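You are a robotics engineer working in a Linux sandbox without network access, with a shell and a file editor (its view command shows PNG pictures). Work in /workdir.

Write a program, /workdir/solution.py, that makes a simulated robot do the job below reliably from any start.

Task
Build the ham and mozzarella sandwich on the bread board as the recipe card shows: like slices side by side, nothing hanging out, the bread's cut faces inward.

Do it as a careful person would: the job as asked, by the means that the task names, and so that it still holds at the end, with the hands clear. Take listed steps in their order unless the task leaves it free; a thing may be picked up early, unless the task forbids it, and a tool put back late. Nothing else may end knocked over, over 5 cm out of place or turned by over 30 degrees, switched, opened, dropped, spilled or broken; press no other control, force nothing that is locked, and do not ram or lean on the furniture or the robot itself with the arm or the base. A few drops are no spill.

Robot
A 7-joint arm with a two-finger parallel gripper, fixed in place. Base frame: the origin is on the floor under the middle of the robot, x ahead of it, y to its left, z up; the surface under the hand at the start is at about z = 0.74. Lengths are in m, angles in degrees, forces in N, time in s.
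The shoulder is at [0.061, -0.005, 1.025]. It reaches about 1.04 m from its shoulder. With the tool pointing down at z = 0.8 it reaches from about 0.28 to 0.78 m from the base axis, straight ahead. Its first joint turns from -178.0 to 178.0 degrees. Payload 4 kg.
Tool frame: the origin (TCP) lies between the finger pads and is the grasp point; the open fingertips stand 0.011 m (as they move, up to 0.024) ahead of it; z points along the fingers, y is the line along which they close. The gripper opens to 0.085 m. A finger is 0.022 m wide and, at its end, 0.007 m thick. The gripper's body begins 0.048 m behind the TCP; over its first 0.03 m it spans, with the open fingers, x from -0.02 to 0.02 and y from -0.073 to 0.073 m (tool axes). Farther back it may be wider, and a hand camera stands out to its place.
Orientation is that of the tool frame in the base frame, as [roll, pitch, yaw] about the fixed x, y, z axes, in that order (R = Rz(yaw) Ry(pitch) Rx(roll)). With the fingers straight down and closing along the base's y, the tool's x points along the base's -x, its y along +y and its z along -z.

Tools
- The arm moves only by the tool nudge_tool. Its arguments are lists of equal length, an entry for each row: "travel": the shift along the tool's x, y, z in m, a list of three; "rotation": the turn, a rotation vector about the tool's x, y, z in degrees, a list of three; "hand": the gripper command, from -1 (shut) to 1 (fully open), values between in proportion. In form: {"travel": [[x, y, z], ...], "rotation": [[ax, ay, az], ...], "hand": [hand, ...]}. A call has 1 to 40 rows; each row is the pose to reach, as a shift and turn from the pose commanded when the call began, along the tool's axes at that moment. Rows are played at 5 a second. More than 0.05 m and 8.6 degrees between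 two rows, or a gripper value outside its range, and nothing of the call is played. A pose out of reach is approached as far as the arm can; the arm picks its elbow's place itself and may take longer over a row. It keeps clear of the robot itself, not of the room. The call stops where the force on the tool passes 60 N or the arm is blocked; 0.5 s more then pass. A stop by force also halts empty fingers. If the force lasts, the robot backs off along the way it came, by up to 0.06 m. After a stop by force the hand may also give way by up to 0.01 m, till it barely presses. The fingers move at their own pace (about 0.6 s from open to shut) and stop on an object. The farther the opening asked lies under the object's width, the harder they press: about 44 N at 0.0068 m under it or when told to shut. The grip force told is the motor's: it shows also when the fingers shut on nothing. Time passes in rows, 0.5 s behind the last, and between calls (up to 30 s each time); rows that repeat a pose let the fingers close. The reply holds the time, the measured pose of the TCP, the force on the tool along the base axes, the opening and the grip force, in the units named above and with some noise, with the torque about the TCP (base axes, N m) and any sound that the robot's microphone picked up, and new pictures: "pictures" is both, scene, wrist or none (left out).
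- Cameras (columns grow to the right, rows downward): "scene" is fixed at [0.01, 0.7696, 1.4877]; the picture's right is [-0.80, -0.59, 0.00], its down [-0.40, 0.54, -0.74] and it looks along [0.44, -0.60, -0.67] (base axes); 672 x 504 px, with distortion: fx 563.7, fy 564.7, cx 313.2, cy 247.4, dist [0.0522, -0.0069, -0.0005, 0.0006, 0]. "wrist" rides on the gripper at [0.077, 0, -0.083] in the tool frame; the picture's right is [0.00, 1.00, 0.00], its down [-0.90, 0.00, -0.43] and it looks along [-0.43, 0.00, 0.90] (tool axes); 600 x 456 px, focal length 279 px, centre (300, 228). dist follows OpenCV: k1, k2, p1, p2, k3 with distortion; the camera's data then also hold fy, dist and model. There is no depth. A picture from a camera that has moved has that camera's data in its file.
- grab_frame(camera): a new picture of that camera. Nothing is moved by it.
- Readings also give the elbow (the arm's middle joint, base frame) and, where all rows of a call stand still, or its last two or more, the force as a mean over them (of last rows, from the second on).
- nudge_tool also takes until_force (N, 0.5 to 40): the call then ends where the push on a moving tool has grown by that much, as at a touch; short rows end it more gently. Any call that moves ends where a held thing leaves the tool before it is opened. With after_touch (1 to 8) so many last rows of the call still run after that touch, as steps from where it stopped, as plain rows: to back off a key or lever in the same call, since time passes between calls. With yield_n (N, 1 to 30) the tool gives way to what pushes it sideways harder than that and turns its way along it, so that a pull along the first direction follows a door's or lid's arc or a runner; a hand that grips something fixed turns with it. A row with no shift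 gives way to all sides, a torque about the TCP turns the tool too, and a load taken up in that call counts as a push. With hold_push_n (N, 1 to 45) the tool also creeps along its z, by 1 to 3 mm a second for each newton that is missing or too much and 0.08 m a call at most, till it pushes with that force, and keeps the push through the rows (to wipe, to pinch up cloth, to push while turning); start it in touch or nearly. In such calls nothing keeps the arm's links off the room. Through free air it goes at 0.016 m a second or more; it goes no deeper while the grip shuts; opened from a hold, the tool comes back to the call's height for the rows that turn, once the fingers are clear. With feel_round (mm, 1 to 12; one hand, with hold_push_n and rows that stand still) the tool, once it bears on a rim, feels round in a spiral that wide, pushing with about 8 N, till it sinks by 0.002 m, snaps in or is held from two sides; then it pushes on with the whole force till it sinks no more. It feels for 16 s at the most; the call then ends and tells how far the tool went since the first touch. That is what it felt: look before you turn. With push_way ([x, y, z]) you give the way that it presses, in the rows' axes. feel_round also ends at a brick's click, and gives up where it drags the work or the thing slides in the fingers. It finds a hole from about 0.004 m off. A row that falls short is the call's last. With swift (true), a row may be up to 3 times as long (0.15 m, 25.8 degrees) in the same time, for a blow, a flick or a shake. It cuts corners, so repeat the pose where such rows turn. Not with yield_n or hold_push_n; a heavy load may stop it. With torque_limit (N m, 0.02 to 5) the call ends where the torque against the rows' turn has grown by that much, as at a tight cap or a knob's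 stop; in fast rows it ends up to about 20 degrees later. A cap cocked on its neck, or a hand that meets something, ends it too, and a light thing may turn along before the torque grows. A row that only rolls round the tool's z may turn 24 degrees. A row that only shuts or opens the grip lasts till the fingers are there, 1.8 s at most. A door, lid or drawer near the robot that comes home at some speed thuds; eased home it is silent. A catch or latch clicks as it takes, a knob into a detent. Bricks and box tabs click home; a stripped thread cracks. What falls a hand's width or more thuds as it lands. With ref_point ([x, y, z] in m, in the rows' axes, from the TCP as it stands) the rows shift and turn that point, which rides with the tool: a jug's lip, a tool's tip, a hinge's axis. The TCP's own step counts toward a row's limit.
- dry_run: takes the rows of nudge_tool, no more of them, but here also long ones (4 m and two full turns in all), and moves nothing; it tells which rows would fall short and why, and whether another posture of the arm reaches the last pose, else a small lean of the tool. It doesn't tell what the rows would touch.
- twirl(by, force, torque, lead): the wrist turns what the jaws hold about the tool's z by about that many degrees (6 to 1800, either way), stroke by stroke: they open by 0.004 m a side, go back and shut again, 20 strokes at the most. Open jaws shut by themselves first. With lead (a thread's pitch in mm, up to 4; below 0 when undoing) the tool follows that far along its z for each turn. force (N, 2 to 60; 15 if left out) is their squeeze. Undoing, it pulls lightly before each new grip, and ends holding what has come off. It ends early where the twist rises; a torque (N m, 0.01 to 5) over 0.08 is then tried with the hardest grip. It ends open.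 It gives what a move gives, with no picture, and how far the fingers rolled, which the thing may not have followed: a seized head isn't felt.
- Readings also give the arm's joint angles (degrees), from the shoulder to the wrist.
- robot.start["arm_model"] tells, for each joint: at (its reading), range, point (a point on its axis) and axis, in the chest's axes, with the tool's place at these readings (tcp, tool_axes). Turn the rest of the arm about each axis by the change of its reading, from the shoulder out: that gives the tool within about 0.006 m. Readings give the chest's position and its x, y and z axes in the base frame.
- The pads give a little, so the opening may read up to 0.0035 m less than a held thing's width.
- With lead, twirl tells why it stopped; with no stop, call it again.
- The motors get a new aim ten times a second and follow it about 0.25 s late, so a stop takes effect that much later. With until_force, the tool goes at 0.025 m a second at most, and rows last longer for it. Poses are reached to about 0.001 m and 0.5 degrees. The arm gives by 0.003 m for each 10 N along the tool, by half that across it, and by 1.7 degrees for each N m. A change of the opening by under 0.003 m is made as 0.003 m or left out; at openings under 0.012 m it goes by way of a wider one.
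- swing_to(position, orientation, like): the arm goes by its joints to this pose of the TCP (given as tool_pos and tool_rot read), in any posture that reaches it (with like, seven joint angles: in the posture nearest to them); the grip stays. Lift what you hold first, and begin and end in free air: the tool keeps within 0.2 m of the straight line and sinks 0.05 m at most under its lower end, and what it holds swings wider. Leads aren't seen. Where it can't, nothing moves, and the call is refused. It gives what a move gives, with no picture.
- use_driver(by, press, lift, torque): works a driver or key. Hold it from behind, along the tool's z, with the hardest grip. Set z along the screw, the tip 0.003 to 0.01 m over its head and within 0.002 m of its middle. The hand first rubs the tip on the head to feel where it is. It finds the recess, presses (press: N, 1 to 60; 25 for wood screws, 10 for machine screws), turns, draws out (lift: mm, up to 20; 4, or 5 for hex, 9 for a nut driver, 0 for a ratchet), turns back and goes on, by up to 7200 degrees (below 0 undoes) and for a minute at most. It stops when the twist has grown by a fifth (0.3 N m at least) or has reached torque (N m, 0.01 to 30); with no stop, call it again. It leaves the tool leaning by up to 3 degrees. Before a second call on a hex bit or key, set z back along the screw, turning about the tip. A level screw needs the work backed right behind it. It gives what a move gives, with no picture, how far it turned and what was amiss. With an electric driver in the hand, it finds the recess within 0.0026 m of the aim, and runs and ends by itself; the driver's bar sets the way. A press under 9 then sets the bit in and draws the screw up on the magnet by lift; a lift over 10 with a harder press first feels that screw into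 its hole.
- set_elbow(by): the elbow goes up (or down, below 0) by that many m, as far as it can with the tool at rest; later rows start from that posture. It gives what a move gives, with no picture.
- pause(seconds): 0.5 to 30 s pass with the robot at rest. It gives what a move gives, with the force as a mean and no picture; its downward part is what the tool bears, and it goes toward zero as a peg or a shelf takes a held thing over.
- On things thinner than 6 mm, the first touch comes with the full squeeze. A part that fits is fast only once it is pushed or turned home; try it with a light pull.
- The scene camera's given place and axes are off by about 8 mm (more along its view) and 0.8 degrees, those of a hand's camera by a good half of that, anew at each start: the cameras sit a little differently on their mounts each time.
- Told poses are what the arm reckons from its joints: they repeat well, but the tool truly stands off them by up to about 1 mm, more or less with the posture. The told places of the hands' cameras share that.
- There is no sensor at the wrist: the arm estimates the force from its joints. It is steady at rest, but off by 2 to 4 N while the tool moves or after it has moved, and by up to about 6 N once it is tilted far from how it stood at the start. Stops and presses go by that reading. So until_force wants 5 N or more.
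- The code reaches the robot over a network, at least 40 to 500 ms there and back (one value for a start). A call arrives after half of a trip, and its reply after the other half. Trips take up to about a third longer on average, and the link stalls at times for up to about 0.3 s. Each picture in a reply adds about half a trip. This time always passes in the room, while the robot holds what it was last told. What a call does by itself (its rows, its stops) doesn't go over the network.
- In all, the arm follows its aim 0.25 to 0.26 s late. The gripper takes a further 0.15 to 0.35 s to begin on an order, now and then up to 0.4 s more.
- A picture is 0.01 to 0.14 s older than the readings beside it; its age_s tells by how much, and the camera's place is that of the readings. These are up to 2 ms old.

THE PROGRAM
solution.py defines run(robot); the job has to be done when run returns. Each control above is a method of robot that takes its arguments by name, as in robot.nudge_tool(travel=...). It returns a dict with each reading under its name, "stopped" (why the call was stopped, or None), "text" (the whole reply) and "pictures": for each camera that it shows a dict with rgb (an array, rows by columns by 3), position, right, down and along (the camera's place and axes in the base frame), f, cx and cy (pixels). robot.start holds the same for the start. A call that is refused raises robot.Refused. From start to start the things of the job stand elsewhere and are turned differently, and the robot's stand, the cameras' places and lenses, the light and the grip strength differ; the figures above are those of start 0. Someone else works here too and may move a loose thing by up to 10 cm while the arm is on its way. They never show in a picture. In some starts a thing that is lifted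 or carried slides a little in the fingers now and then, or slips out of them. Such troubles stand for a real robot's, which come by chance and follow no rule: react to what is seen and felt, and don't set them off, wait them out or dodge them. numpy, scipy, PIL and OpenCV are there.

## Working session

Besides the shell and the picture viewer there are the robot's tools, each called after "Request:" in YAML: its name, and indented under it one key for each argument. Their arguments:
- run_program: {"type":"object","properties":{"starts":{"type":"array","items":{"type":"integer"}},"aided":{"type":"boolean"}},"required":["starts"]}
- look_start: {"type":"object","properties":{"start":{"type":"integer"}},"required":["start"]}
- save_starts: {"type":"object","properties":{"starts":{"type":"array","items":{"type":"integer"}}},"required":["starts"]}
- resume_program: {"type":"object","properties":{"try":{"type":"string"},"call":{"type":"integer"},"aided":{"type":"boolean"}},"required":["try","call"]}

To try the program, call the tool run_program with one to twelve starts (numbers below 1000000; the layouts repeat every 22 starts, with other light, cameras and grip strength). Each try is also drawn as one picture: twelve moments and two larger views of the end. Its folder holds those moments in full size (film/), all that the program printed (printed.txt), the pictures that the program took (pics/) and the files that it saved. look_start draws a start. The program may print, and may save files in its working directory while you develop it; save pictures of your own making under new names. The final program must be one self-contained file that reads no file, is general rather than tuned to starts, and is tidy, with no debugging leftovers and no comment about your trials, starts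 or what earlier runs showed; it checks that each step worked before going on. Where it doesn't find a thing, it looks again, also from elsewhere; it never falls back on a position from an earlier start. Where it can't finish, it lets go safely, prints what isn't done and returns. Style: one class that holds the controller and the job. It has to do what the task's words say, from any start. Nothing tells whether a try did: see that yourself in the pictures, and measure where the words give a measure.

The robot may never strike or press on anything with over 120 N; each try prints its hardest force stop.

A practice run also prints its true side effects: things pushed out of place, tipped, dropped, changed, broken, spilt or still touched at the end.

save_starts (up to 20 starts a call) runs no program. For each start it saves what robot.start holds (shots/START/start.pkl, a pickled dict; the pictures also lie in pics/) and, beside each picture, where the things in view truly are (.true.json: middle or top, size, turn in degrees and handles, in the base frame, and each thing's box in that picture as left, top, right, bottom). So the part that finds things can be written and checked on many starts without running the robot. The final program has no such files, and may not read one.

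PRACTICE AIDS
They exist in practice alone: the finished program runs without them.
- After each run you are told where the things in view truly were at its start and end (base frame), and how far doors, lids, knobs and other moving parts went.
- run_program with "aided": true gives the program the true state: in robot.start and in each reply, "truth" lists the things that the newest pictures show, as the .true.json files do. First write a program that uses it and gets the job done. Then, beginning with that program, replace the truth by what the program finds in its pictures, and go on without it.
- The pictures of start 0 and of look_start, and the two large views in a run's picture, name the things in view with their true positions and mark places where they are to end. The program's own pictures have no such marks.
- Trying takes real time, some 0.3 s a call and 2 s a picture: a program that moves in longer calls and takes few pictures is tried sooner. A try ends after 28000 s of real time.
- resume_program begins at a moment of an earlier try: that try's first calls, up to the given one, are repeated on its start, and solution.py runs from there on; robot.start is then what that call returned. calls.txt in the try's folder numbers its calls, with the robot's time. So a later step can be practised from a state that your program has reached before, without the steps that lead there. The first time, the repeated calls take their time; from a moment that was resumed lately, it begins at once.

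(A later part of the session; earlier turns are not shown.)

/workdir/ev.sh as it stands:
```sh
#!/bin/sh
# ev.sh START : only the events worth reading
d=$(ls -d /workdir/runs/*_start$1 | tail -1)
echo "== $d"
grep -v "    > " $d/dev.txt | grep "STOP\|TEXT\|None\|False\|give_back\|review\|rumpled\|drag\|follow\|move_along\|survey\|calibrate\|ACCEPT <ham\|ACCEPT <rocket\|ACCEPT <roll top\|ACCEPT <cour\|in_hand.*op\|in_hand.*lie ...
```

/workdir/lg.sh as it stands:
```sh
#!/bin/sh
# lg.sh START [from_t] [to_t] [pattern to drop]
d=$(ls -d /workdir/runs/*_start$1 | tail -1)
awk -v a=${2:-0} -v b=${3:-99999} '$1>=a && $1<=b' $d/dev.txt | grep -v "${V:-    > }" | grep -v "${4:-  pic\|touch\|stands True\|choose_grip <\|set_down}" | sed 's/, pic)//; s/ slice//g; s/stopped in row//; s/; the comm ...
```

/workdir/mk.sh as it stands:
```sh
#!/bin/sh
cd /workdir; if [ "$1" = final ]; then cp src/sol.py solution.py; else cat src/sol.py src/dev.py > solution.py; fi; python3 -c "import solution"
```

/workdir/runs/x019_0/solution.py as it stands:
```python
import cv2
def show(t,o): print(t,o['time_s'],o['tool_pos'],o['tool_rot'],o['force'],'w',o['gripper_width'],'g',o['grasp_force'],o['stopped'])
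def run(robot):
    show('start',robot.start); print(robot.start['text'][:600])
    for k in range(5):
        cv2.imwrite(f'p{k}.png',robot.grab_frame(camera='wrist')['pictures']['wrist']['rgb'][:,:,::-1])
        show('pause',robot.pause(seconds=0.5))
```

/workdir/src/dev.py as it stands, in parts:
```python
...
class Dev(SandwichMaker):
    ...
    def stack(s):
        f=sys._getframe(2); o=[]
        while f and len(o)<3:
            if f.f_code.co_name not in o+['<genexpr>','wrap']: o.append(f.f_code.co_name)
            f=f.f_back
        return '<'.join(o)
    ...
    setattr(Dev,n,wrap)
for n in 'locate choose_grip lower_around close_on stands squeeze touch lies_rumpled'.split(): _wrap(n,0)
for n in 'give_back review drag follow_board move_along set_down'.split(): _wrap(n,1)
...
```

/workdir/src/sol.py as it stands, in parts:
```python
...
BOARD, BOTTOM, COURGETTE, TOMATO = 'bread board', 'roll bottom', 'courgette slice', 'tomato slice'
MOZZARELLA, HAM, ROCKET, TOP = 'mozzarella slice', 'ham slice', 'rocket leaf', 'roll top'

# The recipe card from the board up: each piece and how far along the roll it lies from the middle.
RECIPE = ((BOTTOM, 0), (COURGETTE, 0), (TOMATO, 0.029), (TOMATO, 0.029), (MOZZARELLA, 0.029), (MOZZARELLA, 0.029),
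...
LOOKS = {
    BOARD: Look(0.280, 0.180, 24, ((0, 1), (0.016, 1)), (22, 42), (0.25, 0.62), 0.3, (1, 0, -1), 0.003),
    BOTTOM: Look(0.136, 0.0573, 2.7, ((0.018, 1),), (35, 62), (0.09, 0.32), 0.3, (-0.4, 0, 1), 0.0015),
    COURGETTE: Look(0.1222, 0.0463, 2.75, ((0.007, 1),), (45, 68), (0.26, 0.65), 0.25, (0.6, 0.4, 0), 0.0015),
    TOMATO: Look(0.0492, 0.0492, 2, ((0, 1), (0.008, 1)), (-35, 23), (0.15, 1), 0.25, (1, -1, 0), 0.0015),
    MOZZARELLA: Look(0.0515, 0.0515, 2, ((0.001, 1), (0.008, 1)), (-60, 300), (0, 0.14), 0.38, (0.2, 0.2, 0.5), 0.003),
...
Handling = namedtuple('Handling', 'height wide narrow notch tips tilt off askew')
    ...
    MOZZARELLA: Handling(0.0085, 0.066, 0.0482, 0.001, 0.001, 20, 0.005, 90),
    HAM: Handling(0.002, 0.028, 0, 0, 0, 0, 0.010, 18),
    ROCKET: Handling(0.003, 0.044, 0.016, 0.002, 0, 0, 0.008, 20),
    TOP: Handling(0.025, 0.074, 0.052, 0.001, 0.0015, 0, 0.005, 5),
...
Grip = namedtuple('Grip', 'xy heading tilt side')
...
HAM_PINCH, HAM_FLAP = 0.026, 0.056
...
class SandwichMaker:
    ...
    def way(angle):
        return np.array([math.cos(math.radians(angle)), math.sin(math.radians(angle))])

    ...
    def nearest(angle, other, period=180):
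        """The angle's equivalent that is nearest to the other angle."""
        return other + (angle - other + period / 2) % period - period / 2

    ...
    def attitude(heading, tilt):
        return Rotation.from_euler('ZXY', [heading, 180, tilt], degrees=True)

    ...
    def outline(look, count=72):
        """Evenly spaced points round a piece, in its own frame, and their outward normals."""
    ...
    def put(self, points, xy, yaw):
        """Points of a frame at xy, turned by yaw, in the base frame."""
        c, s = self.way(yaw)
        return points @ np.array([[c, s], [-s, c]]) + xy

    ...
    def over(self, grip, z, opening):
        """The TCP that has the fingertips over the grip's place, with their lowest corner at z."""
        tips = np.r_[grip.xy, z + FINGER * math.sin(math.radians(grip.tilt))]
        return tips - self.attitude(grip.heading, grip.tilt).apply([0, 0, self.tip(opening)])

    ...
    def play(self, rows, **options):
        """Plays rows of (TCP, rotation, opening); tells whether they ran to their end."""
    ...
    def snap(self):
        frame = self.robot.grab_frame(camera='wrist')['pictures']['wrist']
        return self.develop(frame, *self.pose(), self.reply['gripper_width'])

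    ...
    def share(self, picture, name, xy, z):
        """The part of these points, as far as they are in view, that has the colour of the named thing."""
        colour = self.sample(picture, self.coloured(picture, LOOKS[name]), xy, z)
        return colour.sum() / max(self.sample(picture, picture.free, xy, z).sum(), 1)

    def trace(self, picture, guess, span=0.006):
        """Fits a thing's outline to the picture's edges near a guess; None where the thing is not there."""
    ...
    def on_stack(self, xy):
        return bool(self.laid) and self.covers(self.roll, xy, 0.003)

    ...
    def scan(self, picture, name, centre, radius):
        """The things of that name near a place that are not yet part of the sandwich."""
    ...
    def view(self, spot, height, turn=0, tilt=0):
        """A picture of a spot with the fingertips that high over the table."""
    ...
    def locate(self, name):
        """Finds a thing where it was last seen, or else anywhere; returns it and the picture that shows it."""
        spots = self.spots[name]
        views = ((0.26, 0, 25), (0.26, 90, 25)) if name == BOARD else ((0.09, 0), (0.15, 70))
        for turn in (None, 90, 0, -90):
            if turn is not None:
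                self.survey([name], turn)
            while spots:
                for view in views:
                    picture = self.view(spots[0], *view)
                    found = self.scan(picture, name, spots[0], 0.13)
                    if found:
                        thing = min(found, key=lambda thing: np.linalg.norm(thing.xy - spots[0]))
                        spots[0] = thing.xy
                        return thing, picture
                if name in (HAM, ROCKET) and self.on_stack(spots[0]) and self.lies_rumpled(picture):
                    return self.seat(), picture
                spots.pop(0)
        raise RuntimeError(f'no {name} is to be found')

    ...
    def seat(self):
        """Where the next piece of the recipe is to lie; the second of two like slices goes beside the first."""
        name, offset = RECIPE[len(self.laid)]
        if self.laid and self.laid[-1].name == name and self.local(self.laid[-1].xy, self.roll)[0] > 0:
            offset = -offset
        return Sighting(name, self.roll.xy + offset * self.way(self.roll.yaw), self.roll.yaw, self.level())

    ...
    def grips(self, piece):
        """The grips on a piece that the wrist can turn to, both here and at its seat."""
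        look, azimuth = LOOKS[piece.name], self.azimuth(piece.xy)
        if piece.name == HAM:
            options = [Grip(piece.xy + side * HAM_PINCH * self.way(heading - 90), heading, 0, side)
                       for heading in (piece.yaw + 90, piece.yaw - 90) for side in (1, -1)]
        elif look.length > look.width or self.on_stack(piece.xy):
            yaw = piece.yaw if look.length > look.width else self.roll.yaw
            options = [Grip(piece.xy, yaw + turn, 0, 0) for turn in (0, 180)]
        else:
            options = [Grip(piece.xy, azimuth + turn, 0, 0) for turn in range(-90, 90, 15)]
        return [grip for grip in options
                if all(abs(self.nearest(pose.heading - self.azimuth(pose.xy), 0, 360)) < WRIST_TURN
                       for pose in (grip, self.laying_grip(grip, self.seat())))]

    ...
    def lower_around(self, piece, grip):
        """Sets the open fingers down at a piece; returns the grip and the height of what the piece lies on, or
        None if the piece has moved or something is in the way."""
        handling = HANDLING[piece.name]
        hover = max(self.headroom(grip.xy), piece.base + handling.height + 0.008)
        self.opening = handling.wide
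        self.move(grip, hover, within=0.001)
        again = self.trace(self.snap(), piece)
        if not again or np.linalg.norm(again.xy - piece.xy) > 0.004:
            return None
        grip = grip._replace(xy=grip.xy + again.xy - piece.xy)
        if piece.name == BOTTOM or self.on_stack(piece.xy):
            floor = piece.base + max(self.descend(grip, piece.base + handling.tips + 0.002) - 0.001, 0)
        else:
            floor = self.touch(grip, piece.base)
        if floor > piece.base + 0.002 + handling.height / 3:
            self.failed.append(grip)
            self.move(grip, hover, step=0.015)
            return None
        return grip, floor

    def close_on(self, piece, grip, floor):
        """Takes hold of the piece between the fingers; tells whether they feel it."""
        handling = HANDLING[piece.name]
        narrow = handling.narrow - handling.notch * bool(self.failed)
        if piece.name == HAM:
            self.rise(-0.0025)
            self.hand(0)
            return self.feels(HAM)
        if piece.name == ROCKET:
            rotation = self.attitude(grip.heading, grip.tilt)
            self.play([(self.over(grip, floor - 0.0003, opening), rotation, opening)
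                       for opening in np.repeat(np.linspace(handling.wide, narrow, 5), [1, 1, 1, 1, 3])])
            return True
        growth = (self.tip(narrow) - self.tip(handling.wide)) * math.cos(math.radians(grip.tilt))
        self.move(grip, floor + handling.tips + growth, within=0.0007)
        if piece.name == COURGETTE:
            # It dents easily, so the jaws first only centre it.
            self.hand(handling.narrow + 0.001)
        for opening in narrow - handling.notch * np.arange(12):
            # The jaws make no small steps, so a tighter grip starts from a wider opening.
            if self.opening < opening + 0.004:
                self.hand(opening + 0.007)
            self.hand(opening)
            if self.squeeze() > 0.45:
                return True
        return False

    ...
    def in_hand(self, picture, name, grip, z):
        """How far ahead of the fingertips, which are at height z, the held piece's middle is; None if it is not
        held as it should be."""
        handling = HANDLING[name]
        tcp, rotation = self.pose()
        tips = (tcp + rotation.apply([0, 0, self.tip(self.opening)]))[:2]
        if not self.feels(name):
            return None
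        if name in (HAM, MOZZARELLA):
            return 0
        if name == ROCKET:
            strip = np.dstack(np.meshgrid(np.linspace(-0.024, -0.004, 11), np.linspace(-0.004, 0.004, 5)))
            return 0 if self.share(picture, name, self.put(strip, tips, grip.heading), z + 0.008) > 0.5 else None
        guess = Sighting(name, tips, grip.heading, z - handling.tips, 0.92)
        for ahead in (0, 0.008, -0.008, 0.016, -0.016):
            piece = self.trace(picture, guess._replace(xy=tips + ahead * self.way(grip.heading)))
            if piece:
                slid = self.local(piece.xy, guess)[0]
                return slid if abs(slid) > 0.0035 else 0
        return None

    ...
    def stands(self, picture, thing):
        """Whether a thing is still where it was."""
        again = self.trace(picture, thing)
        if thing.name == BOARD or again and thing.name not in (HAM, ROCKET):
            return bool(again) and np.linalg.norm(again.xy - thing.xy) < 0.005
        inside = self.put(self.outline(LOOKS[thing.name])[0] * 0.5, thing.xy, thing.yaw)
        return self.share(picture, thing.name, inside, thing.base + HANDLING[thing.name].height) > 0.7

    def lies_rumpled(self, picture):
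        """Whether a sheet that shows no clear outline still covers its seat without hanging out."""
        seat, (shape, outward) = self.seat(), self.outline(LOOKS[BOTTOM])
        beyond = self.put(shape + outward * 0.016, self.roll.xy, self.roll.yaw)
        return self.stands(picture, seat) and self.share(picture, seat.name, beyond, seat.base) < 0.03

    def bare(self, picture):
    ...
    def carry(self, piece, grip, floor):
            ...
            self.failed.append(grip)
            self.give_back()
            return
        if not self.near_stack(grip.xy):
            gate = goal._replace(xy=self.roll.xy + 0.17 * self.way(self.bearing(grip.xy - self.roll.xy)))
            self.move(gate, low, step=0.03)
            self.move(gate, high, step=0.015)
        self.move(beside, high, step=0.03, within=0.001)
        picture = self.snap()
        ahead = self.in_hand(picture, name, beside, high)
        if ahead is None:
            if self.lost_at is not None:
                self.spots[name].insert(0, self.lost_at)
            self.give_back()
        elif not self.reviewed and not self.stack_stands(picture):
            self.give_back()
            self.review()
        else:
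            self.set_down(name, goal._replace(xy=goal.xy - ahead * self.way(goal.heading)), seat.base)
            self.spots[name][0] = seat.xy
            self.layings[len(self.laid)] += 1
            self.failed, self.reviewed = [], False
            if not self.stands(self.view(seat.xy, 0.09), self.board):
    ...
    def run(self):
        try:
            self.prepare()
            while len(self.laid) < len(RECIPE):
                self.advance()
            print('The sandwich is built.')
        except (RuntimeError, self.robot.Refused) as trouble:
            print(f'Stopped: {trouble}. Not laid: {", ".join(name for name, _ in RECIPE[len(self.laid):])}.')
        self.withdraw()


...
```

```bash
cd /workdir && sed -i 's#^d=.*#d=$(dirname $(ls /workdir/runs/*_start$1/dev.txt | tail -1))#' lg.sh ev.sh && V=zzz W=150 ./lg.sh 12 208 222 'xxx' | grep -v "touch<"; python3 - <<'E'
p='src/sol.py'; s=open(p).read()
def rep(a,b,n=1):
    global s
    assert s.count(a)==n,(a,s.count(a)); s=s.replace(a,b)
rep("""'ham slice', 'rocket leaf', 'roll top'
""","""'ham slice', 'rocket leaf', 'roll top'
SHEETS = (HAM, ROCKET)
""")
s=s.replace("in (HAM, ROCKET)","in SHEETS")
rep("HAM: Handling(0.002, 0.028, 0, 0, 0, 0, 0.010, 18),","HAM: Handling(0.002, 0.028, 0, 0, 0, 0, 0.014, 90),")
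rep("ROCKET: Handling(0.003, 0.044, 0.016, 0.002, 0, 0, 0.008, 20),","ROCKET: Handling(0.003, 0.044, 0.0135, 0.002, 0, 0, 0.010, 25),")
rep("""            rotation = self.attitude(grip.heading, grip.tilt)
            self.play([(self.over(grip, floor - 0.0003, opening), rotation, opening)
                       for opening in np.repeat(np.linspace(handling.wide, narrow, 5), [1, 1, 1, 1, 3])])
""","""            # One smooth stroke along the floor arches the leaf, and it holds itself between the pads.
            self.play([(self.over(grip, floor - 0.0003, narrow), self.attitude(grip.heading, grip.tilt), narrow)] * 2)
""")
rep("""                    found = self.scan(picture, name, spots[0], 0.13)
                    if found:
""","""                    found = self.scan(picture, name, spots[0], 0.13)
                    clear = any(thing.fit > 0.8 and self.on_stack(thing.xy) for thing in found)
                    if name in SHEETS and self.on_stack(spots[0]) and not clear and self.lies_rumpled(picture):
                        return self.seat(), picture
                    if found:
""")
rep("""                if name in SHEETS and self.on_stack(spots[0]) and self.lies_rumpled(picture):
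                    return self.seat(), picture
""","")
rep("""        seat, (shape, outward) = self.seat(), self.outline(LOOKS[BOTTOM])
        beyond = self.put(shape + outward * 0.016, self.roll.xy, self.roll.yaw)
        return self.stands(picture, seat) and self.share(picture, seat.name, beyond, seat.base) < 0.03
""","""        return self.stands(picture, self.seat()) and not self.hangs_out(picture, self.seat())

    def hangs_out(self, picture, piece):
        \"\"\"Whether the piece's colour shows well beyond the roll.\"\"\"
        shape, outward = self.outline(LOOKS[BOTTOM])
        beyond = self.put(shape + outward * 0.016, self.roll.xy, self.roll.yaw)
        return self.share(picture, piece.name, beyond, piece.base) > 0.03
""")
rep("""            options = [Grip(piece.xy + side * HAM_PINCH * self.way(heading - 90), heading, 0, side)
                       for heading in (piece.yaw + 90, piece.yaw - 90) for side in (1, -1)]
""","""            # A pinch on the stack's long side would tip the stack.
            yaw = self.nearest(piece.yaw, self.roll.yaw, 90) if self.on_stack(piece.xy) else piece.yaw
            options = [Grip(piece.xy + side * HAM_PINCH * self.way(heading - 90), heading, 0, side)
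                       for heading in (yaw + 90, yaw - 90) for side in (1, -1)]
""")
rep("""        again = self.trace(self.snap(), piece)
        if not again or np.linalg.norm(again.xy - piece.xy) > 0.004:
            return None
        grip = grip._replace(xy=grip.xy + again.xy - piece.xy)
""","""        picture = self.snap()
        again = self.trace(picture, piece)
        if again and np.linalg.norm(again.xy - piece.xy) < 0.004:
            grip = grip._replace(xy=grip.xy + again.xy - piece.xy)
        elif piece.name != ROCKET or not self.stands(picture, piece):
            return None
""")
rep("z - handling.tips, 0.92)","z - handling.tips, 0.9 if name in (BOTTOM, TOP) else 0.98)")
rep("""            print('The sandwich is built.')
""","""            picture = self.view(self.roll.xy, 0.13)
            untidy = {piece.name for piece in self.laid if piece.name in SHEETS and self.hangs_out(picture, piece)}
            print(f'Not done: {" and ".join(untidy)} hanging out.' if untidy else 'The sandwich is built.')
""")
open(p,'w').write(s)
E
sed -i 's/touch lies_rumpled/touch lies_rumpled hangs_out/' src/dev.py; sed -i 's/review\\|rumpled/review\\|hangs_out True\\|rumpled/; s/| grep -v "  pic\\|/| grep -v "hangs_out False\\|choose_grip None\\|  pic\\|/; s/\\|in_hand.\*op\\|in_hand.\*lies_open//' ev.sh; ./mk.sh; awk 'length>120' src/sol.py; cat ev.sh
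```

```text
 208.8 touch .7441 w .0663 g .4 F .6
 208.8 lower_around (<G [ .4248 -.1003] h 30 t 0 s 0>, .7441) w .0663 g .4 F .6
 210.0 > move<close_on<advance 2 miss [ .6 -.4 -.1] F .2 cmd 66.0 w 66.3 g .0
 212.0 > hand<close_on<advance 4 miss [-.3 .3 .3] F .0 cmd 45.0 w 45.9 g 1.6
 214.6 squeeze 1.7667 w .0459 g 1.6 F .0
 214.6 close_on True w .0459 g 1.6 F .0
 216.5 > move<carry<advance 4 miss [-.4 .2 .2] F -.7 cmd 45.0 w 44.9 g .1
 216.5 STOP move<carry<advance 4: left the tool [.4244, -.1001, .7999] [.0, 1.3, -.7] .0449 .1
 217.7 > move<carry<advance 2 miss [-.5 .2 .1] F -.7 cmd 45.0 w 44.9 g .1
 217.7 pic 34 carry<advance<run tomato
 220.8 squeeze .0667 w .0449 g .1 F -.7
 220.8 in_hand None w .0449 g .1 z .7782 true-[.2 1.1] yaw 0 z .748 tilt 0
 220.8 give_back > ()
#!/bin/sh
# ev.sh START : only the events worth reading
d=$(dirname $(ls /workdir/runs/*_start$1/dev.txt | tail -1))
echo "== $d"
grep -v "    > " $d/dev.txt | grep "STOP\|TEXT\|None\|False\|give_back\|review\|hangs_out True\|rumpled\|drag\|follow\|move_along\|survey\|calibrate\|ACCEPT <ham\|ACCEPT <rocket\|ACCEPT <roll top\|ACCEPT <cour" | grep -v "hangs_out False\|choose_grip None\|  pic\|survey 90 {'bread" | sed 's/, pic)//; s/ slice//g; s/stopped in row//; s/; the commanded pose is//; s/lies_open/op/g; s/the held thing //; s/\([^0-9]\)0\.\([0-9]\)/\1.\2/g; s/  */ /g; s/ACCEPT <\([a-z ]*\) \[.*fit \([0-9.]*\).*SEAT/ACC \1 fit \2/' | cut -c1-${W:-130}
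```

```bash
cd /workdir; ls; cat mk.sh; wc -l src/sol.py; cat ev.sh
```

```text
crop.py
cs.py
cs2.py
dv.py
ev.sh
exp
hm.py
lg.sh
mk.sh
mont.py
ms.py
my
pics
runs
shots
show.sh
solution.py
src
start0
t1.py
t2.py
t3.py
t4.py
t5.py
t6.py
t7.py
t8.py
t9.py
tser.py
xs.py
#!/bin/sh
cd /workdir; if [ "$1" = final ]; then cp src/sol.py solution.py; else cat src/sol.py src/dev.py > solution.py; fi; python3 -c "import solution"
900 src/sol.py
#!/bin/sh
# ev.sh START : only the events worth reading
d=$(dirname $(ls /workdir/runs/*_start$1/dev.txt | tail -1))
echo "== $d"
grep -v "    > " $d/dev.txt | grep "STOP\|TEXT\|None\|False\|give_back\|review\|hangs_out True\|rumpled\|drag\|follow\|move_along\|survey\|calibrate\|ACCEPT <ham\|ACCEPT <rocket\|ACCEPT <roll top\|ACCEPT <cour" | grep -v "hangs_out False\|choose_grip None\|  pic\|survey 90 {'bread" | sed 's/, pic)//; s/ slice//g; s/stopped in row//; s/; the commanded pose is//; s/lies_open/op/g; s/the held thing //; s/\([^0-9]\)0\.\([0-9]\)/\1.\2/g; s/  */ /g; s/ACCEPT <\([a-z ]*\) \[.*fit \([0-9.]*\).*SEAT/ACC \1 fit \2/' | cut -c1-${W:-130}
```

```bash
cd /workdir; sed -n 1,420p src/sol.py
```

```text
"""Builds the ham and mozzarella sandwich of the recipe card on the bread board.

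The hand camera finds every piece by its colour and outline. Each piece is gripped lightly, carried low, set on its
seat and then looked at again; what does not lie on its seat is fetched and laid anew. A heading is the direction of
the tool's x over the table, and a tilt leans the fingers that way to reach farther.
"""
import math
from collections import Counter, namedtuple

import cv2
import numpy as np
from scipy.optimize import least_squares
from scipy.spatial.transform import Rotation

BOARD, BOTTOM, COURGETTE, TOMATO = 'bread board', 'roll bottom', 'courgette slice', 'tomato slice'
MOZZARELLA, HAM, ROCKET, TOP = 'mozzarella slice', 'ham slice', 'rocket leaf', 'roll top'
SHEETS = (HAM, ROCKET)

# The recipe card from the board up: each piece and how far along the roll it lies from the middle.
RECIPE = ((BOTTOM, 0), (COURGETTE, 0), (TOMATO, 0.029), (TOMATO, 0.029), (MOZZARELLA, 0.029), (MOZZARELLA, 0.029),
          (HAM, 0.031), (HAM, 0.031), (ROCKET, 0.032), (ROCKET, 0.032), (TOP, 0))

# An outline is a superellipse, given at some (height, size) slices; the contrast is the colour step across it.
Look = namedtuple('Look', 'length width power slices hue saturation value contrast rough')
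LOOKS = {
    BOARD: Look(0.280, 0.180, 24, ((0, 1), (0.016, 1)), (22, 42), (0.25, 0.62), 0.3, (1, 0, -1), 0.003),
    BOTTOM: Look(0.136, 0.0573, 2.7, ((0.018, 1),), (35, 62), (0.09, 0.32), 0.3, (-0.4, 0, 1), 0.0015),
    COURGETTE: Look(0.1222, 0.0463, 2.75, ((0.007, 1),), (45, 68), (0.26, 0.65), 0.25, (0.6, 0.4, 0), 0.0015),
    TOMATO: Look(0.0492, 0.0492, 2, ((0, 1), (0.008, 1)), (-35, 23), (0.15, 1), 0.25, (1, -1, 0), 0.0015),
    MOZZARELLA: Look(0.0515, 0.0515, 2, ((0.001, 1), (0.008, 1)), (-60, 300), (0, 0.14), 0.38, (0.2, 0.2, 0.5), 0.003),
    HAM: Look(0.0725, 0.0623, 6, ((0.0015, 1),), (-25, 14), (0.15, 0.66), 0.3, (0.7, -1.2, 0.5), 0.003),
    ROCKET: Look(0.0682, 0.0368, 2.1, ((0.0015, 1),), (76, 140), (0.15, 0.95), 0.08, (-0.6, 1.1, -0.5), 0.003),
    TOP: Look(0.145, 0.061, 2.8, ((0.003, 1), (0.011, 0.97), (0.017, 0.86), (0.022, 0.6)), (20, 43), (0.3, 0.85),
              0.2, (0.6, 0, -1.2), 0.002),
}

# The openings around and on a piece, by how much a grip is tightened, the fingertips' height over its underside, the
# most tilt it can be carried with, and how far off its seat (m, degrees) it may lie.
Handling = namedtuple('Handling', 'height wide narrow notch tips tilt off askew')
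HANDLING = {
    BOTTOM: Handling(0.018, 0.072, 0.053, 0.001, 0.0075, 20, 0.030, 20),
    COURGETTE: Handling(0.007, 0.062, 0.0469, 0.0003, 0.001, 28, 0.005, 5),
    TOMATO: Handling(0.008, 0.066, 0.045, 0.001, 0.001, 20, 0.005, 90),
    MOZZARELLA: Handling(0.0085, 0.066, 0.0482, 0.001, 0.001, 20, 0.005, 90),
    HAM: Handling(0.002, 0.028, 0, 0, 0, 0, 0.014, 90),
    ROCKET: Handling(0.003, 0.044, 0.0135, 0.002, 0, 0, 0.010, 25),
    TOP: Handling(0.025, 0.074, 0.052, 0.001, 0.0015, 0, 0.005, 5),
}

Picture = namedtuple('Picture', 'rgb hsv glare edges free position axes focal centre')
Sighting = namedtuple('Sighting', 'name xy yaw base narrowed fit', defaults=(1, 0))
Grip = namedtuple('Grip', 'xy heading tilt side')

SHOULDER = np.array([0.06, 0, 1.025])
WRIST, REACH, WRIST_TURN = 0.3095, 0.716, 150
OPEN, FINGER = 0.085, 0.011
TABLE, PLATTER_FLOOR, BOARD_HEIGHT = 0.74, 0.004, 0.016
HAM_PINCH, HAM_FLAP = 0.026, 0.056
TRIES = 12


class SandwichMaker:
    def __init__(self, robot):
        self.robot = robot
        self.reply = robot.start
        self.opening = OPEN
        self.white = None
        self.mount = np.zeros(6)
        self.table = TABLE
        self.board = None
        self.roll = None
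        self.spots = {name: [] for name in LOOKS}
        self.laid = []
        self.tries = Counter()
        self.layings = Counter()
        self.failed = []
        self.reviewed = False
        self.holding = None
        self.lost_at = None

    # Geometry

    @staticmethod
    def way(angle):
        return np.array([math.cos(math.radians(angle)), math.sin(math.radians(angle))])

    @staticmethod
    def bearing(vector):
        return math.degrees(math.atan2(vector[1], vector[0]))

    @staticmethod
    def nearest(angle, other, period=180):
        """The angle's equivalent that is nearest to the other angle."""
        return other + (angle - other + period / 2) % period - period / 2

    @staticmethod
    def attitude(heading, tilt):
        return Rotation.from_euler('ZXY', [heading, 180, tilt], degrees=True)

    @staticmethod
    def tip(opening):
        """How far the fingertips stand ahead of the TCP."""
        return math.sqrt(0.0575 ** 2 - (opening / 2 - 0.0057) ** 2) - 0.0335

    @staticmethod
    def outline(look, count=72):
        """Evenly spaced points round a piece, in its own frame, and their outward normals."""
        angle = np.linspace(0, 2 * math.pi, 721)
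        rays = np.c_[np.cos(angle), np.sin(angle)]
        half = np.array([look.length, look.width]) / 2
        dense = rays / (np.abs(rays / half) ** look.power).sum(1, keepdims=True) ** (1 / look.power)
        arc = np.r_[0, np.cumsum(np.linalg.norm(np.diff(dense, axis=0), axis=1))]
        points = dense[np.searchsorted(arc, np.linspace(0, arc[-1], count, endpoint=False))]
        normals = np.sign(points) * np.abs(points / half) ** (look.power - 1) / half
        return points, normals / np.linalg.norm(normals, axis=1, keepdims=True)

    def azimuth(self, point):
        return self.bearing(point[:2] - SHOULDER[:2])

    def put(self, points, xy, yaw):
        """Points of a frame at xy, turned by yaw, in the base frame."""
        c, s = self.way(yaw)
        return points @ np.array([[c, s], [-s, c]]) + xy

    def local(self, points, thing):
        return self.put(points - thing.xy, 0, -thing.yaw)

    def covers(self, thing, points, margin=0.0):
        look = LOOKS[thing.name]
        return (np.abs(self.local(points, thing)) < np.array([look.length, look.width]) / 2 + margin).all()

    def over(self, grip, z, opening):
        """The TCP that has the fingertips over the grip's place, with their lowest corner at z."""
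        tips = np.r_[grip.xy, z + FINGER * math.sin(math.radians(grip.tilt))]
        return tips - self.attitude(grip.heading, grip.tilt).apply([0, 0, self.tip(opening)])

    def overreach(self, tcp, rotation):
        """How much too far out from the shoulder a pose lies."""
        wrist = tcp - rotation.apply([0, 0, WRIST]) - SHOULDER
        return np.linalg.norm(wrist[:2]) - math.sqrt(REACH ** 2 - wrist[2] ** 2)

    def stance(self, grip, z, most):
        """The grip with the least tilt, up to the most, that reaches down to z; None if there is none."""
        for tilt in range(grip.tilt, most + 1, 2):
            grip = grip._replace(tilt=tilt)
            if self.overreach(self.over(grip, z, 0), self.attitude(grip.heading, tilt)) < 0:
                return grip
        return None

    # Moving

    def pose(self):
        return np.array(self.reply['tool_pos']), Rotation.from_euler('xyz', self.reply['tool_rot'], degrees=True)

    def play(self, rows, **options):
        """Plays rows of (TCP, rotation, opening); tells whether they ran to their end."""
        tcp, rotation = self.pose()
        back = rotation.inv()
        self.reply = self.robot.nudge_tool(
            travel=[back.apply(row[0] - tcp).tolist() for row in rows],
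            rotation=[(back * row[1]).as_rotvec(degrees=True).tolist() for row in rows],
            hand=[2 * row[2] / OPEN - 1 for row in rows], **options)
        self.opening = rows[-1][2]
        stopped = self.reply['stopped']
        if stopped and 'left the tool' in stopped:
            self.lost_at = self.pose()[0][:2]
        elif stopped and not options:
            raise RuntimeError(f'the arm was {stopped}')
        return not stopped

    def path(self, goal, heading, tilt, step):
        """Rows from here to a pose that stay within reach and keep the wrist off its end stop."""
        start, rotation = self.pose()
        ahead = rotation.apply([1, 0, 0])
        first = np.r_[start, self.nearest(self.bearing(ahead), self.azimuth(start), 360),
                      math.degrees(math.asin(ahead[2]))]
        change = np.r_[goal, self.nearest(heading, self.azimuth(goal), 360), tilt] - first
        count = math.ceil(max(np.linalg.norm(change[:3]) / step, np.linalg.norm(change[3:]) / 7.5, 1))
        rows = []
        for pose in first + np.outer(np.arange(1, count + 1) / count, change):
            tcp, rotation = pose[:3], self.attitude(*pose[3:])
            inward = SHOULDER - tcp + rotation.apply([0, 0, WRIST])
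            tcp[:2] += self.way(self.bearing(inward)) * max(self.overreach(tcp, rotation) - 0.013, 0)
            rows.append((tcp, rotation, self.opening))
        return rows

    def move(self, grip, z, step=0.035, within=0.004):
        """Brings the fingertips over the grip's place at height z, or as near as the arm reaches."""
        goal = self.over(grip, z, self.opening)
        for _ in range(8):
            rows = self.path(goal, grip.heading, grip.tilt, step)
            whole = self.play((rows + rows[-1:])[:24])
            tcp, rotation = self.pose()
            miss = np.abs(tcp - rows[-1][0]).max()
            if whole and miss < within and (rotation.inv() * rows[-1][1]).magnitude() < 0.02:
                return
            within += 0.0003
        raise RuntimeError('the arm does not get where it is sent')

    def rise(self, by, step=0.015):
        tcp, rotation = self.pose()
        count = math.ceil(abs(by) / step)
        self.play([(tcp + [0, 0, by * min(row + 1, count) / count], rotation, self.opening)
                   for row in range(count + 1)])

    def hand(self, opening):
        for _ in range(3):
            if self.play([(*self.pose(), opening)] * 4) and abs(self.reply['gripper_width'] - opening) < 0.005:
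                return

    def squeeze(self):
        """Waits until the jaws, which may swing on a soft piece, are at rest; returns their mean force."""
        readings = []
        for _ in range(12):
            readings = readings[-2:] + [(self.reply['gripper_width'], self.reply['grasp_force'])]
            if len(readings) == 3 and np.ptp(readings, 0)[0] < 0.0009:
                break
            self.reply = self.robot.pause(seconds=0.5)
        return np.mean(readings, 0)[1]

    def descend(self, grip, z):
        """Lowers the fingertips gently to z; returns how far short of it they met something."""
        goal, unloaded = self.over(grip, z, self.opening), self.reply['force'][2]
        for _ in range(3):
            rows = self.path(goal, grip.heading, grip.tilt, 0.005)
            # The force estimate may also jump in free air; a real touch still pushes once the arm has stopped.
            if self.play(rows + rows[-1:], until_force=7) or self.reply['force'][2] > unloaded + 3.5:
                break
        return self.pose()[0][2] - goal[2]

    def touch(self, grip, z):
        """Rests the fingertips on a surface that is expected at z; returns its height."""
        short = self.descend(grip, z + 0.003)
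        if short > 0.002:
            return z + 0.003 + short
        self.move(grip, z + 0.003, within=0.0007)
        for depth in z - np.arange(0.0018, 0.016, 0.0016):
            goal = self.over(grip, depth, self.opening)
            self.play([(goal, self.attitude(grip.heading, grip.tilt), self.opening)] * 2)
            short = self.pose()[0][2] - goal[2]
            if short > 0.0008:
                self.rise(short)
                return depth + short
        raise RuntimeError('the fingers find no surface under them')

    # Seeing

    def snap(self):
        frame = self.robot.grab_frame(camera='wrist')['pictures']['wrist']
        return self.develop(frame, *self.pose(), self.reply['gripper_width'])

    def develop(self, frame, tcp, rotation, opening):
        """Balances a frame's colours on the steel table, marks its edges and masks the gripper."""
        rgb = frame['rgb'].astype(np.float32) / 255
        if self.white is None:
            low, high = rgb.min(2), rgb.max(2)
            steel = rgb[(low > 0.35) & (high < 0.96) & (high < 1.3 * low)]
            self.white = np.median(steel / steel[:, 1:2], 0)
        rgb = rgb / self.white
        soft = cv2.GaussianBlur(rgb, (0, 0), 0.9)
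        hsv = cv2.cvtColor(soft, cv2.COLOR_RGB2HSV)
        hsv[..., 0] = (hsv[..., 0] + 60) % 360 - 60
        slope = np.hypot(cv2.Sobel(soft, -1, 1, 0), cv2.Sobel(soft, -1, 0, 1)).max(2) / 8 / (hsv[..., 2] + 0.15)
        picture = Picture(cv2.GaussianBlur(rgb, (0, 0), 0.6), hsv, np.median(frame['rgb'], 2) > 240,
                          np.clip((slope - 0.02) / 0.04, 0, 1), np.ones_like(slope), np.array(frame['position']),
                          np.array([frame['right'], frame['down'], frame['along']]), frame['f'],
                          np.array([frame['cx'], frame['cy']]))
        pad, tip = opening / 2, self.tip(opening)
        finger = [(0.012, pad - 0.0005, tip + 0.001), (0.012, pad + 0.009, tip + 0.001),
                  (0.014, pad + 0.016, tip - 0.012), (0.014, pad - 0.0005, tip - 0.04), (0.016, pad + 0.02, tip - 0.04)]
        knuckle = [(0.02, pad + 0.022, tip - 0.036), (0.02, pad, tip - 0.038), (0.02, 0.075, -0.055),
                   (0.02, 0.005, -0.055)]
        palm = [(0.04, 0.04, -0.06), (0.04, 0, -0.06)]
        for part in map(np.array, (finger, knuckle, palm)):
            for side in (-1, 1):
                corners = np.vstack([part * [1, side, 1], part * [-1, side, 1]])
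                pixels = self.project(picture, tcp + rotation.apply(corners))
                cv2.fillConvexPoly(picture.free, cv2.convexHull(np.int32(pixels)), 0)
        return picture

    def camera(self, picture, mount=None):
        """The camera's place and axes, corrected for how it sits on its mount."""
        mount = self.mount if mount is None else mount
        return picture.position + mount[:3] @ picture.axes, Rotation.from_rotvec(mount[3:]).as_matrix() @ picture.axes

    def project(self, picture, points, mount=None):
        position, axes = self.camera(picture, mount)
        local = (points - position) @ axes.T
        return local[..., :2] / np.maximum(local[..., 2:], 1e-3) * picture.focal + picture.centre

    def sample(self, picture, layer, xy, z):
        """A layer of the picture where it shows these points; zero outside of the picture."""
        points = np.dstack([xy.reshape(len(xy), -1, 2), np.broadcast_to(z, xy.shape[:-1]).reshape(len(xy), -1)])
        pixels = np.float32(np.clip(self.project(picture, points), -9, 9999))
        return cv2.remap(layer, pixels, None, cv2.INTER_LINEAR).reshape(xy.shape[:-1] + layer.shape[2:])

    @staticmethod
    def coloured(picture, look):
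        """Where a picture has a thing's colour; a pale thing may also be washed out by glare."""
        low, high = (look.hue[0], look.saturation[0], look.value), (look.hue[1], look.saturation[1], 9)
        return ((cv2.inRange(picture.hsv, low, high) > 0) | picture.glare & (look.saturation[0] < 0.1)) * picture.free

    def share(self, picture, name, xy, z):
        """The part of these points, as far as they are in view, that has the colour of the named thing."""
        colour = self.sample(picture, self.coloured(picture, LOOKS[name]), xy, z)
        return colour.sum() / max(self.sample(picture, picture.free, xy, z).sum(), 1)

    def trace(self, picture, guess, span=0.006):
        """Fits a thing's outline to the picture's edges near a guess; None where the thing is not there."""
        look, xy, yaw, scale = LOOKS[guess.name], guess.xy, guess.yaw, 1.0
        eye = self.camera(picture)[0]
        shape, outward = self.outline(look._replace(width=look.width * guess.narrowed))
        heights, sizes = np.array(look.slices).T + [[guess.base], [0]]
        each = np.arange(len(shape))
        stiffness = np.diag([1e-3, 1e-3, 1e-4 if look.length > look.width else 1, 1e-4])
        for reach in (span, span, 0.6 * span, look.rough + 0.001):
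            normals = self.put(outward, 0, yaw)
            rings = np.array([self.put(shape * size * scale, xy, yaw) for size in sizes])
            rim = (((rings - eye[:2]) * normals).sum(2) / (eye[2] - heights)[:, None]).argmax(0)
            points, steps = rings[rim, each], np.linspace(-1, 1, 41) * (reach + 0.001)
            probes = [points[:, None] + normals[:, None] * (steps[:, None] + side) for side in (-0.0007, 0.0007)]
            inner, outer = (self.sample(picture, picture.rgb, probe, heights[rim, None]) for probe in probes)
            free = np.all([self.sample(picture, picture.free, probe, heights[rim, None]) > 0.99 for probe in probes], 0)
            change = (inner - outer) / (inner.max(2, keepdims=True) + 0.15)
            edge = free * (np.maximum(change @ look.contrast, 0) + 0.15 * np.linalg.norm(change, axis=2))
            best = (edge * (1 - 0.6 * (steps / steps[-1]) ** 2)).argmax(1)
            strength, apart = edge[each, best], np.abs(steps - steps[best, None])
            peak = np.maximum(edge - 0.6 * strength[:, None], 0) * (apart < 0.0013) + 1e-9 * (apart == 0)
            offset = (peak * steps).sum(1) / peak.sum(1)
            seen = free[:, 14:27].all(1)
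            weight = clear = seen * np.clip(strength / 0.08, 0, 1)
            arm = points - xy
            lever = np.c_[normals, arm[:, 0] * normals[:, 1] - arm[:, 1] * normals[:, 0], (arm * normals).sum(1)]
            for _ in range(6):
                step = np.linalg.solve(lever.T * weight @ lever + stiffness, lever.T * weight @ offset)
                miss = offset - lever @ step
                weight = clear / (1 + (2 * miss / look.rough) ** 2)
            xy, yaw, scale = xy + step[:2], yaw + math.degrees(step[2]), scale * (1 + step[3])
        fit = (clear * (np.abs(miss) < look.rough)).sum() / max(seen.sum(), 1)
        inside = self.put(np.vstack([shape * size for size in (0.3, 0.6, 0.85)]), xy, yaw)
        colour = self.share(picture, guess.name, inside, heights[-1])
        if fit < 0.55 or seen.mean() < 0.4 or abs(scale - 1) > 0.14 or colour < 0.4:
            return None
        return guess._replace(xy=xy, yaw=yaw, fit=fit * min(seen.mean() / 0.75, 1))

    def search(self, picture, name, centre, radius, base):
        """The things of that name that lie at height base within a radius of the centre, the clearest first."""
        look = LOOKS[name]
        cell = look.width / 22 + 0.0005
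        margin = int((look.length / 2 + 0.008) / cell) + 1
        count = int(radius / cell) + margin
        grid = np.dstack(np.meshgrid(*(middle + np.arange(-count, count + 1) * cell for middle in centre)))
        coloured = self.coloured(picture, look)
        layers = [self.sample(picture, layer, grid, base + look.slices[len(look.slices) // 2][0])
                  for layer in (coloured, picture.free, coloured * picture.hsv[..., 1])]
        yaws = range(0, 180, 10 if look.length > look.width else 180)
        shape, outward = self.outline(look)
        scores = []
        for yaw in yaws:
            body, ring = np.zeros((2, 2 * margin + 1, 2 * margin + 1), np.float32)
            for mask, points in ((body, shape), (ring, shape + outward * 0.007)):
                cv2.fillConvexPoly(mask, np.int32(np.round(self.put(points, 0, yaw) / cell + margin)), 1)
            (inside, seen, depth), (around, seen_around, depth_around) = (
                [cv2.matchTemplate(layer, mask / mask.sum(), cv2.TM_CCORR) for layer in layers]
                for mask in (body, ring - body))
            # The same colour round about counts against a match, unless it is paler there, like wood under crust.
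            deeper = np.clip(depth / np.maximum(inside, 0.01) - depth_around / np.maximum(around, 0.01), 0, 0.15)
            scores.append(inside / np.maximum(seen, 0.7) - (0.7 - 4.5 * deeper) * around / np.maximum(seen_around, 0.3))
        score, turn = np.max(scores, 0), np.argmax(scores, 0)
        found = []
        for _ in range(8):
            row, column = np.unravel_index(score.argmax(), score.shape)
            if score[row, column] < 0.4:
                break
            # A leaf that has been gripped may stay creased.
            for narrowed in (1, 0.75) if name == ROCKET else (1,):
                guess = Sighting(name, grid[row + margin, column + margin], yaws[turn[row, column]], base, narrowed)
                sighting = self.trace(picture, guess, 0.003 + 1.5 * cell)
                if sighting and sighting.fit > 0.68:
                    found.append(sighting)
            cv2.circle(score, (int(column), int(row)), int(0.7 * look.width / cell), 0, -1)
        found.sort(key=lambda sighting: -sighting.fit)
        return [sighting for rank, sighting in enumerate(found)
                if all(np.linalg.norm(sighting.xy - clearer.xy) > 0.6 * look.width for clearer in found[:rank])]

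    def clutter(self, picture, piece):
        """A layer that marks the rims and things around a piece, and in part what is hidden."""
        look = LOOKS[piece.name]
        shape, outward = self.outline(look)
        margin = 0.008 if piece.name in (BOTTOM, COURGETTE) else 0.004
        border = self.put(shape + outward * margin, piece.xy, piece.yaw)
        hull = np.vstack([np.c_[border, np.full(len(border), piece.base + z)] for z in (0, look.slices[-1][0])])
        layer = np.where(picture.free > 0, picture.edges, np.float32(0.1))
        return cv2.fillConvexPoly(layer, cv2.convexHull(np.int32(self.project(picture, hull))), 0)

    # Finding things

    def level(self):
        """The height at which the next piece of the recipe is to lie."""
        below = {piece.name for piece in self.laid} - {name for name, _ in RECIPE[len(self.laid):]}
        return self.table + BOARD_HEIGHT + sum(HANDLING[name].height for name in below)

    def on_stack(self, xy):
        return bool(self.laid) and self.covers(self.roll, xy, 0.003)

    def support(self, xy):
        """The height at which a loose piece would lie at that place."""
        if self.on_stack(xy):
            return self.level()
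        return self.table + (BOARD_HEIGHT if self.board and self.covers(self.board, xy) else PLATTER_FLOOR)

    def scan(self, picture, name, centre, radius):
        """The things of that name near a place that are not yet part of the sandwich."""
        if name == BOARD:
            return self.search(picture, name, centre, radius, self.table)
        bases = {self.table + PLATTER_FLOOR, self.table + BOARD_HEIGHT, self.level()}
        return [piece for base in bases for piece in self.search(picture, name, centre, radius, base)
                if abs(self.support(piece.xy) - base) < 0.001
                and all(other.name != name or np.linalg.norm(other.xy - piece.xy) > 0.02 for other in self.laid)]
```

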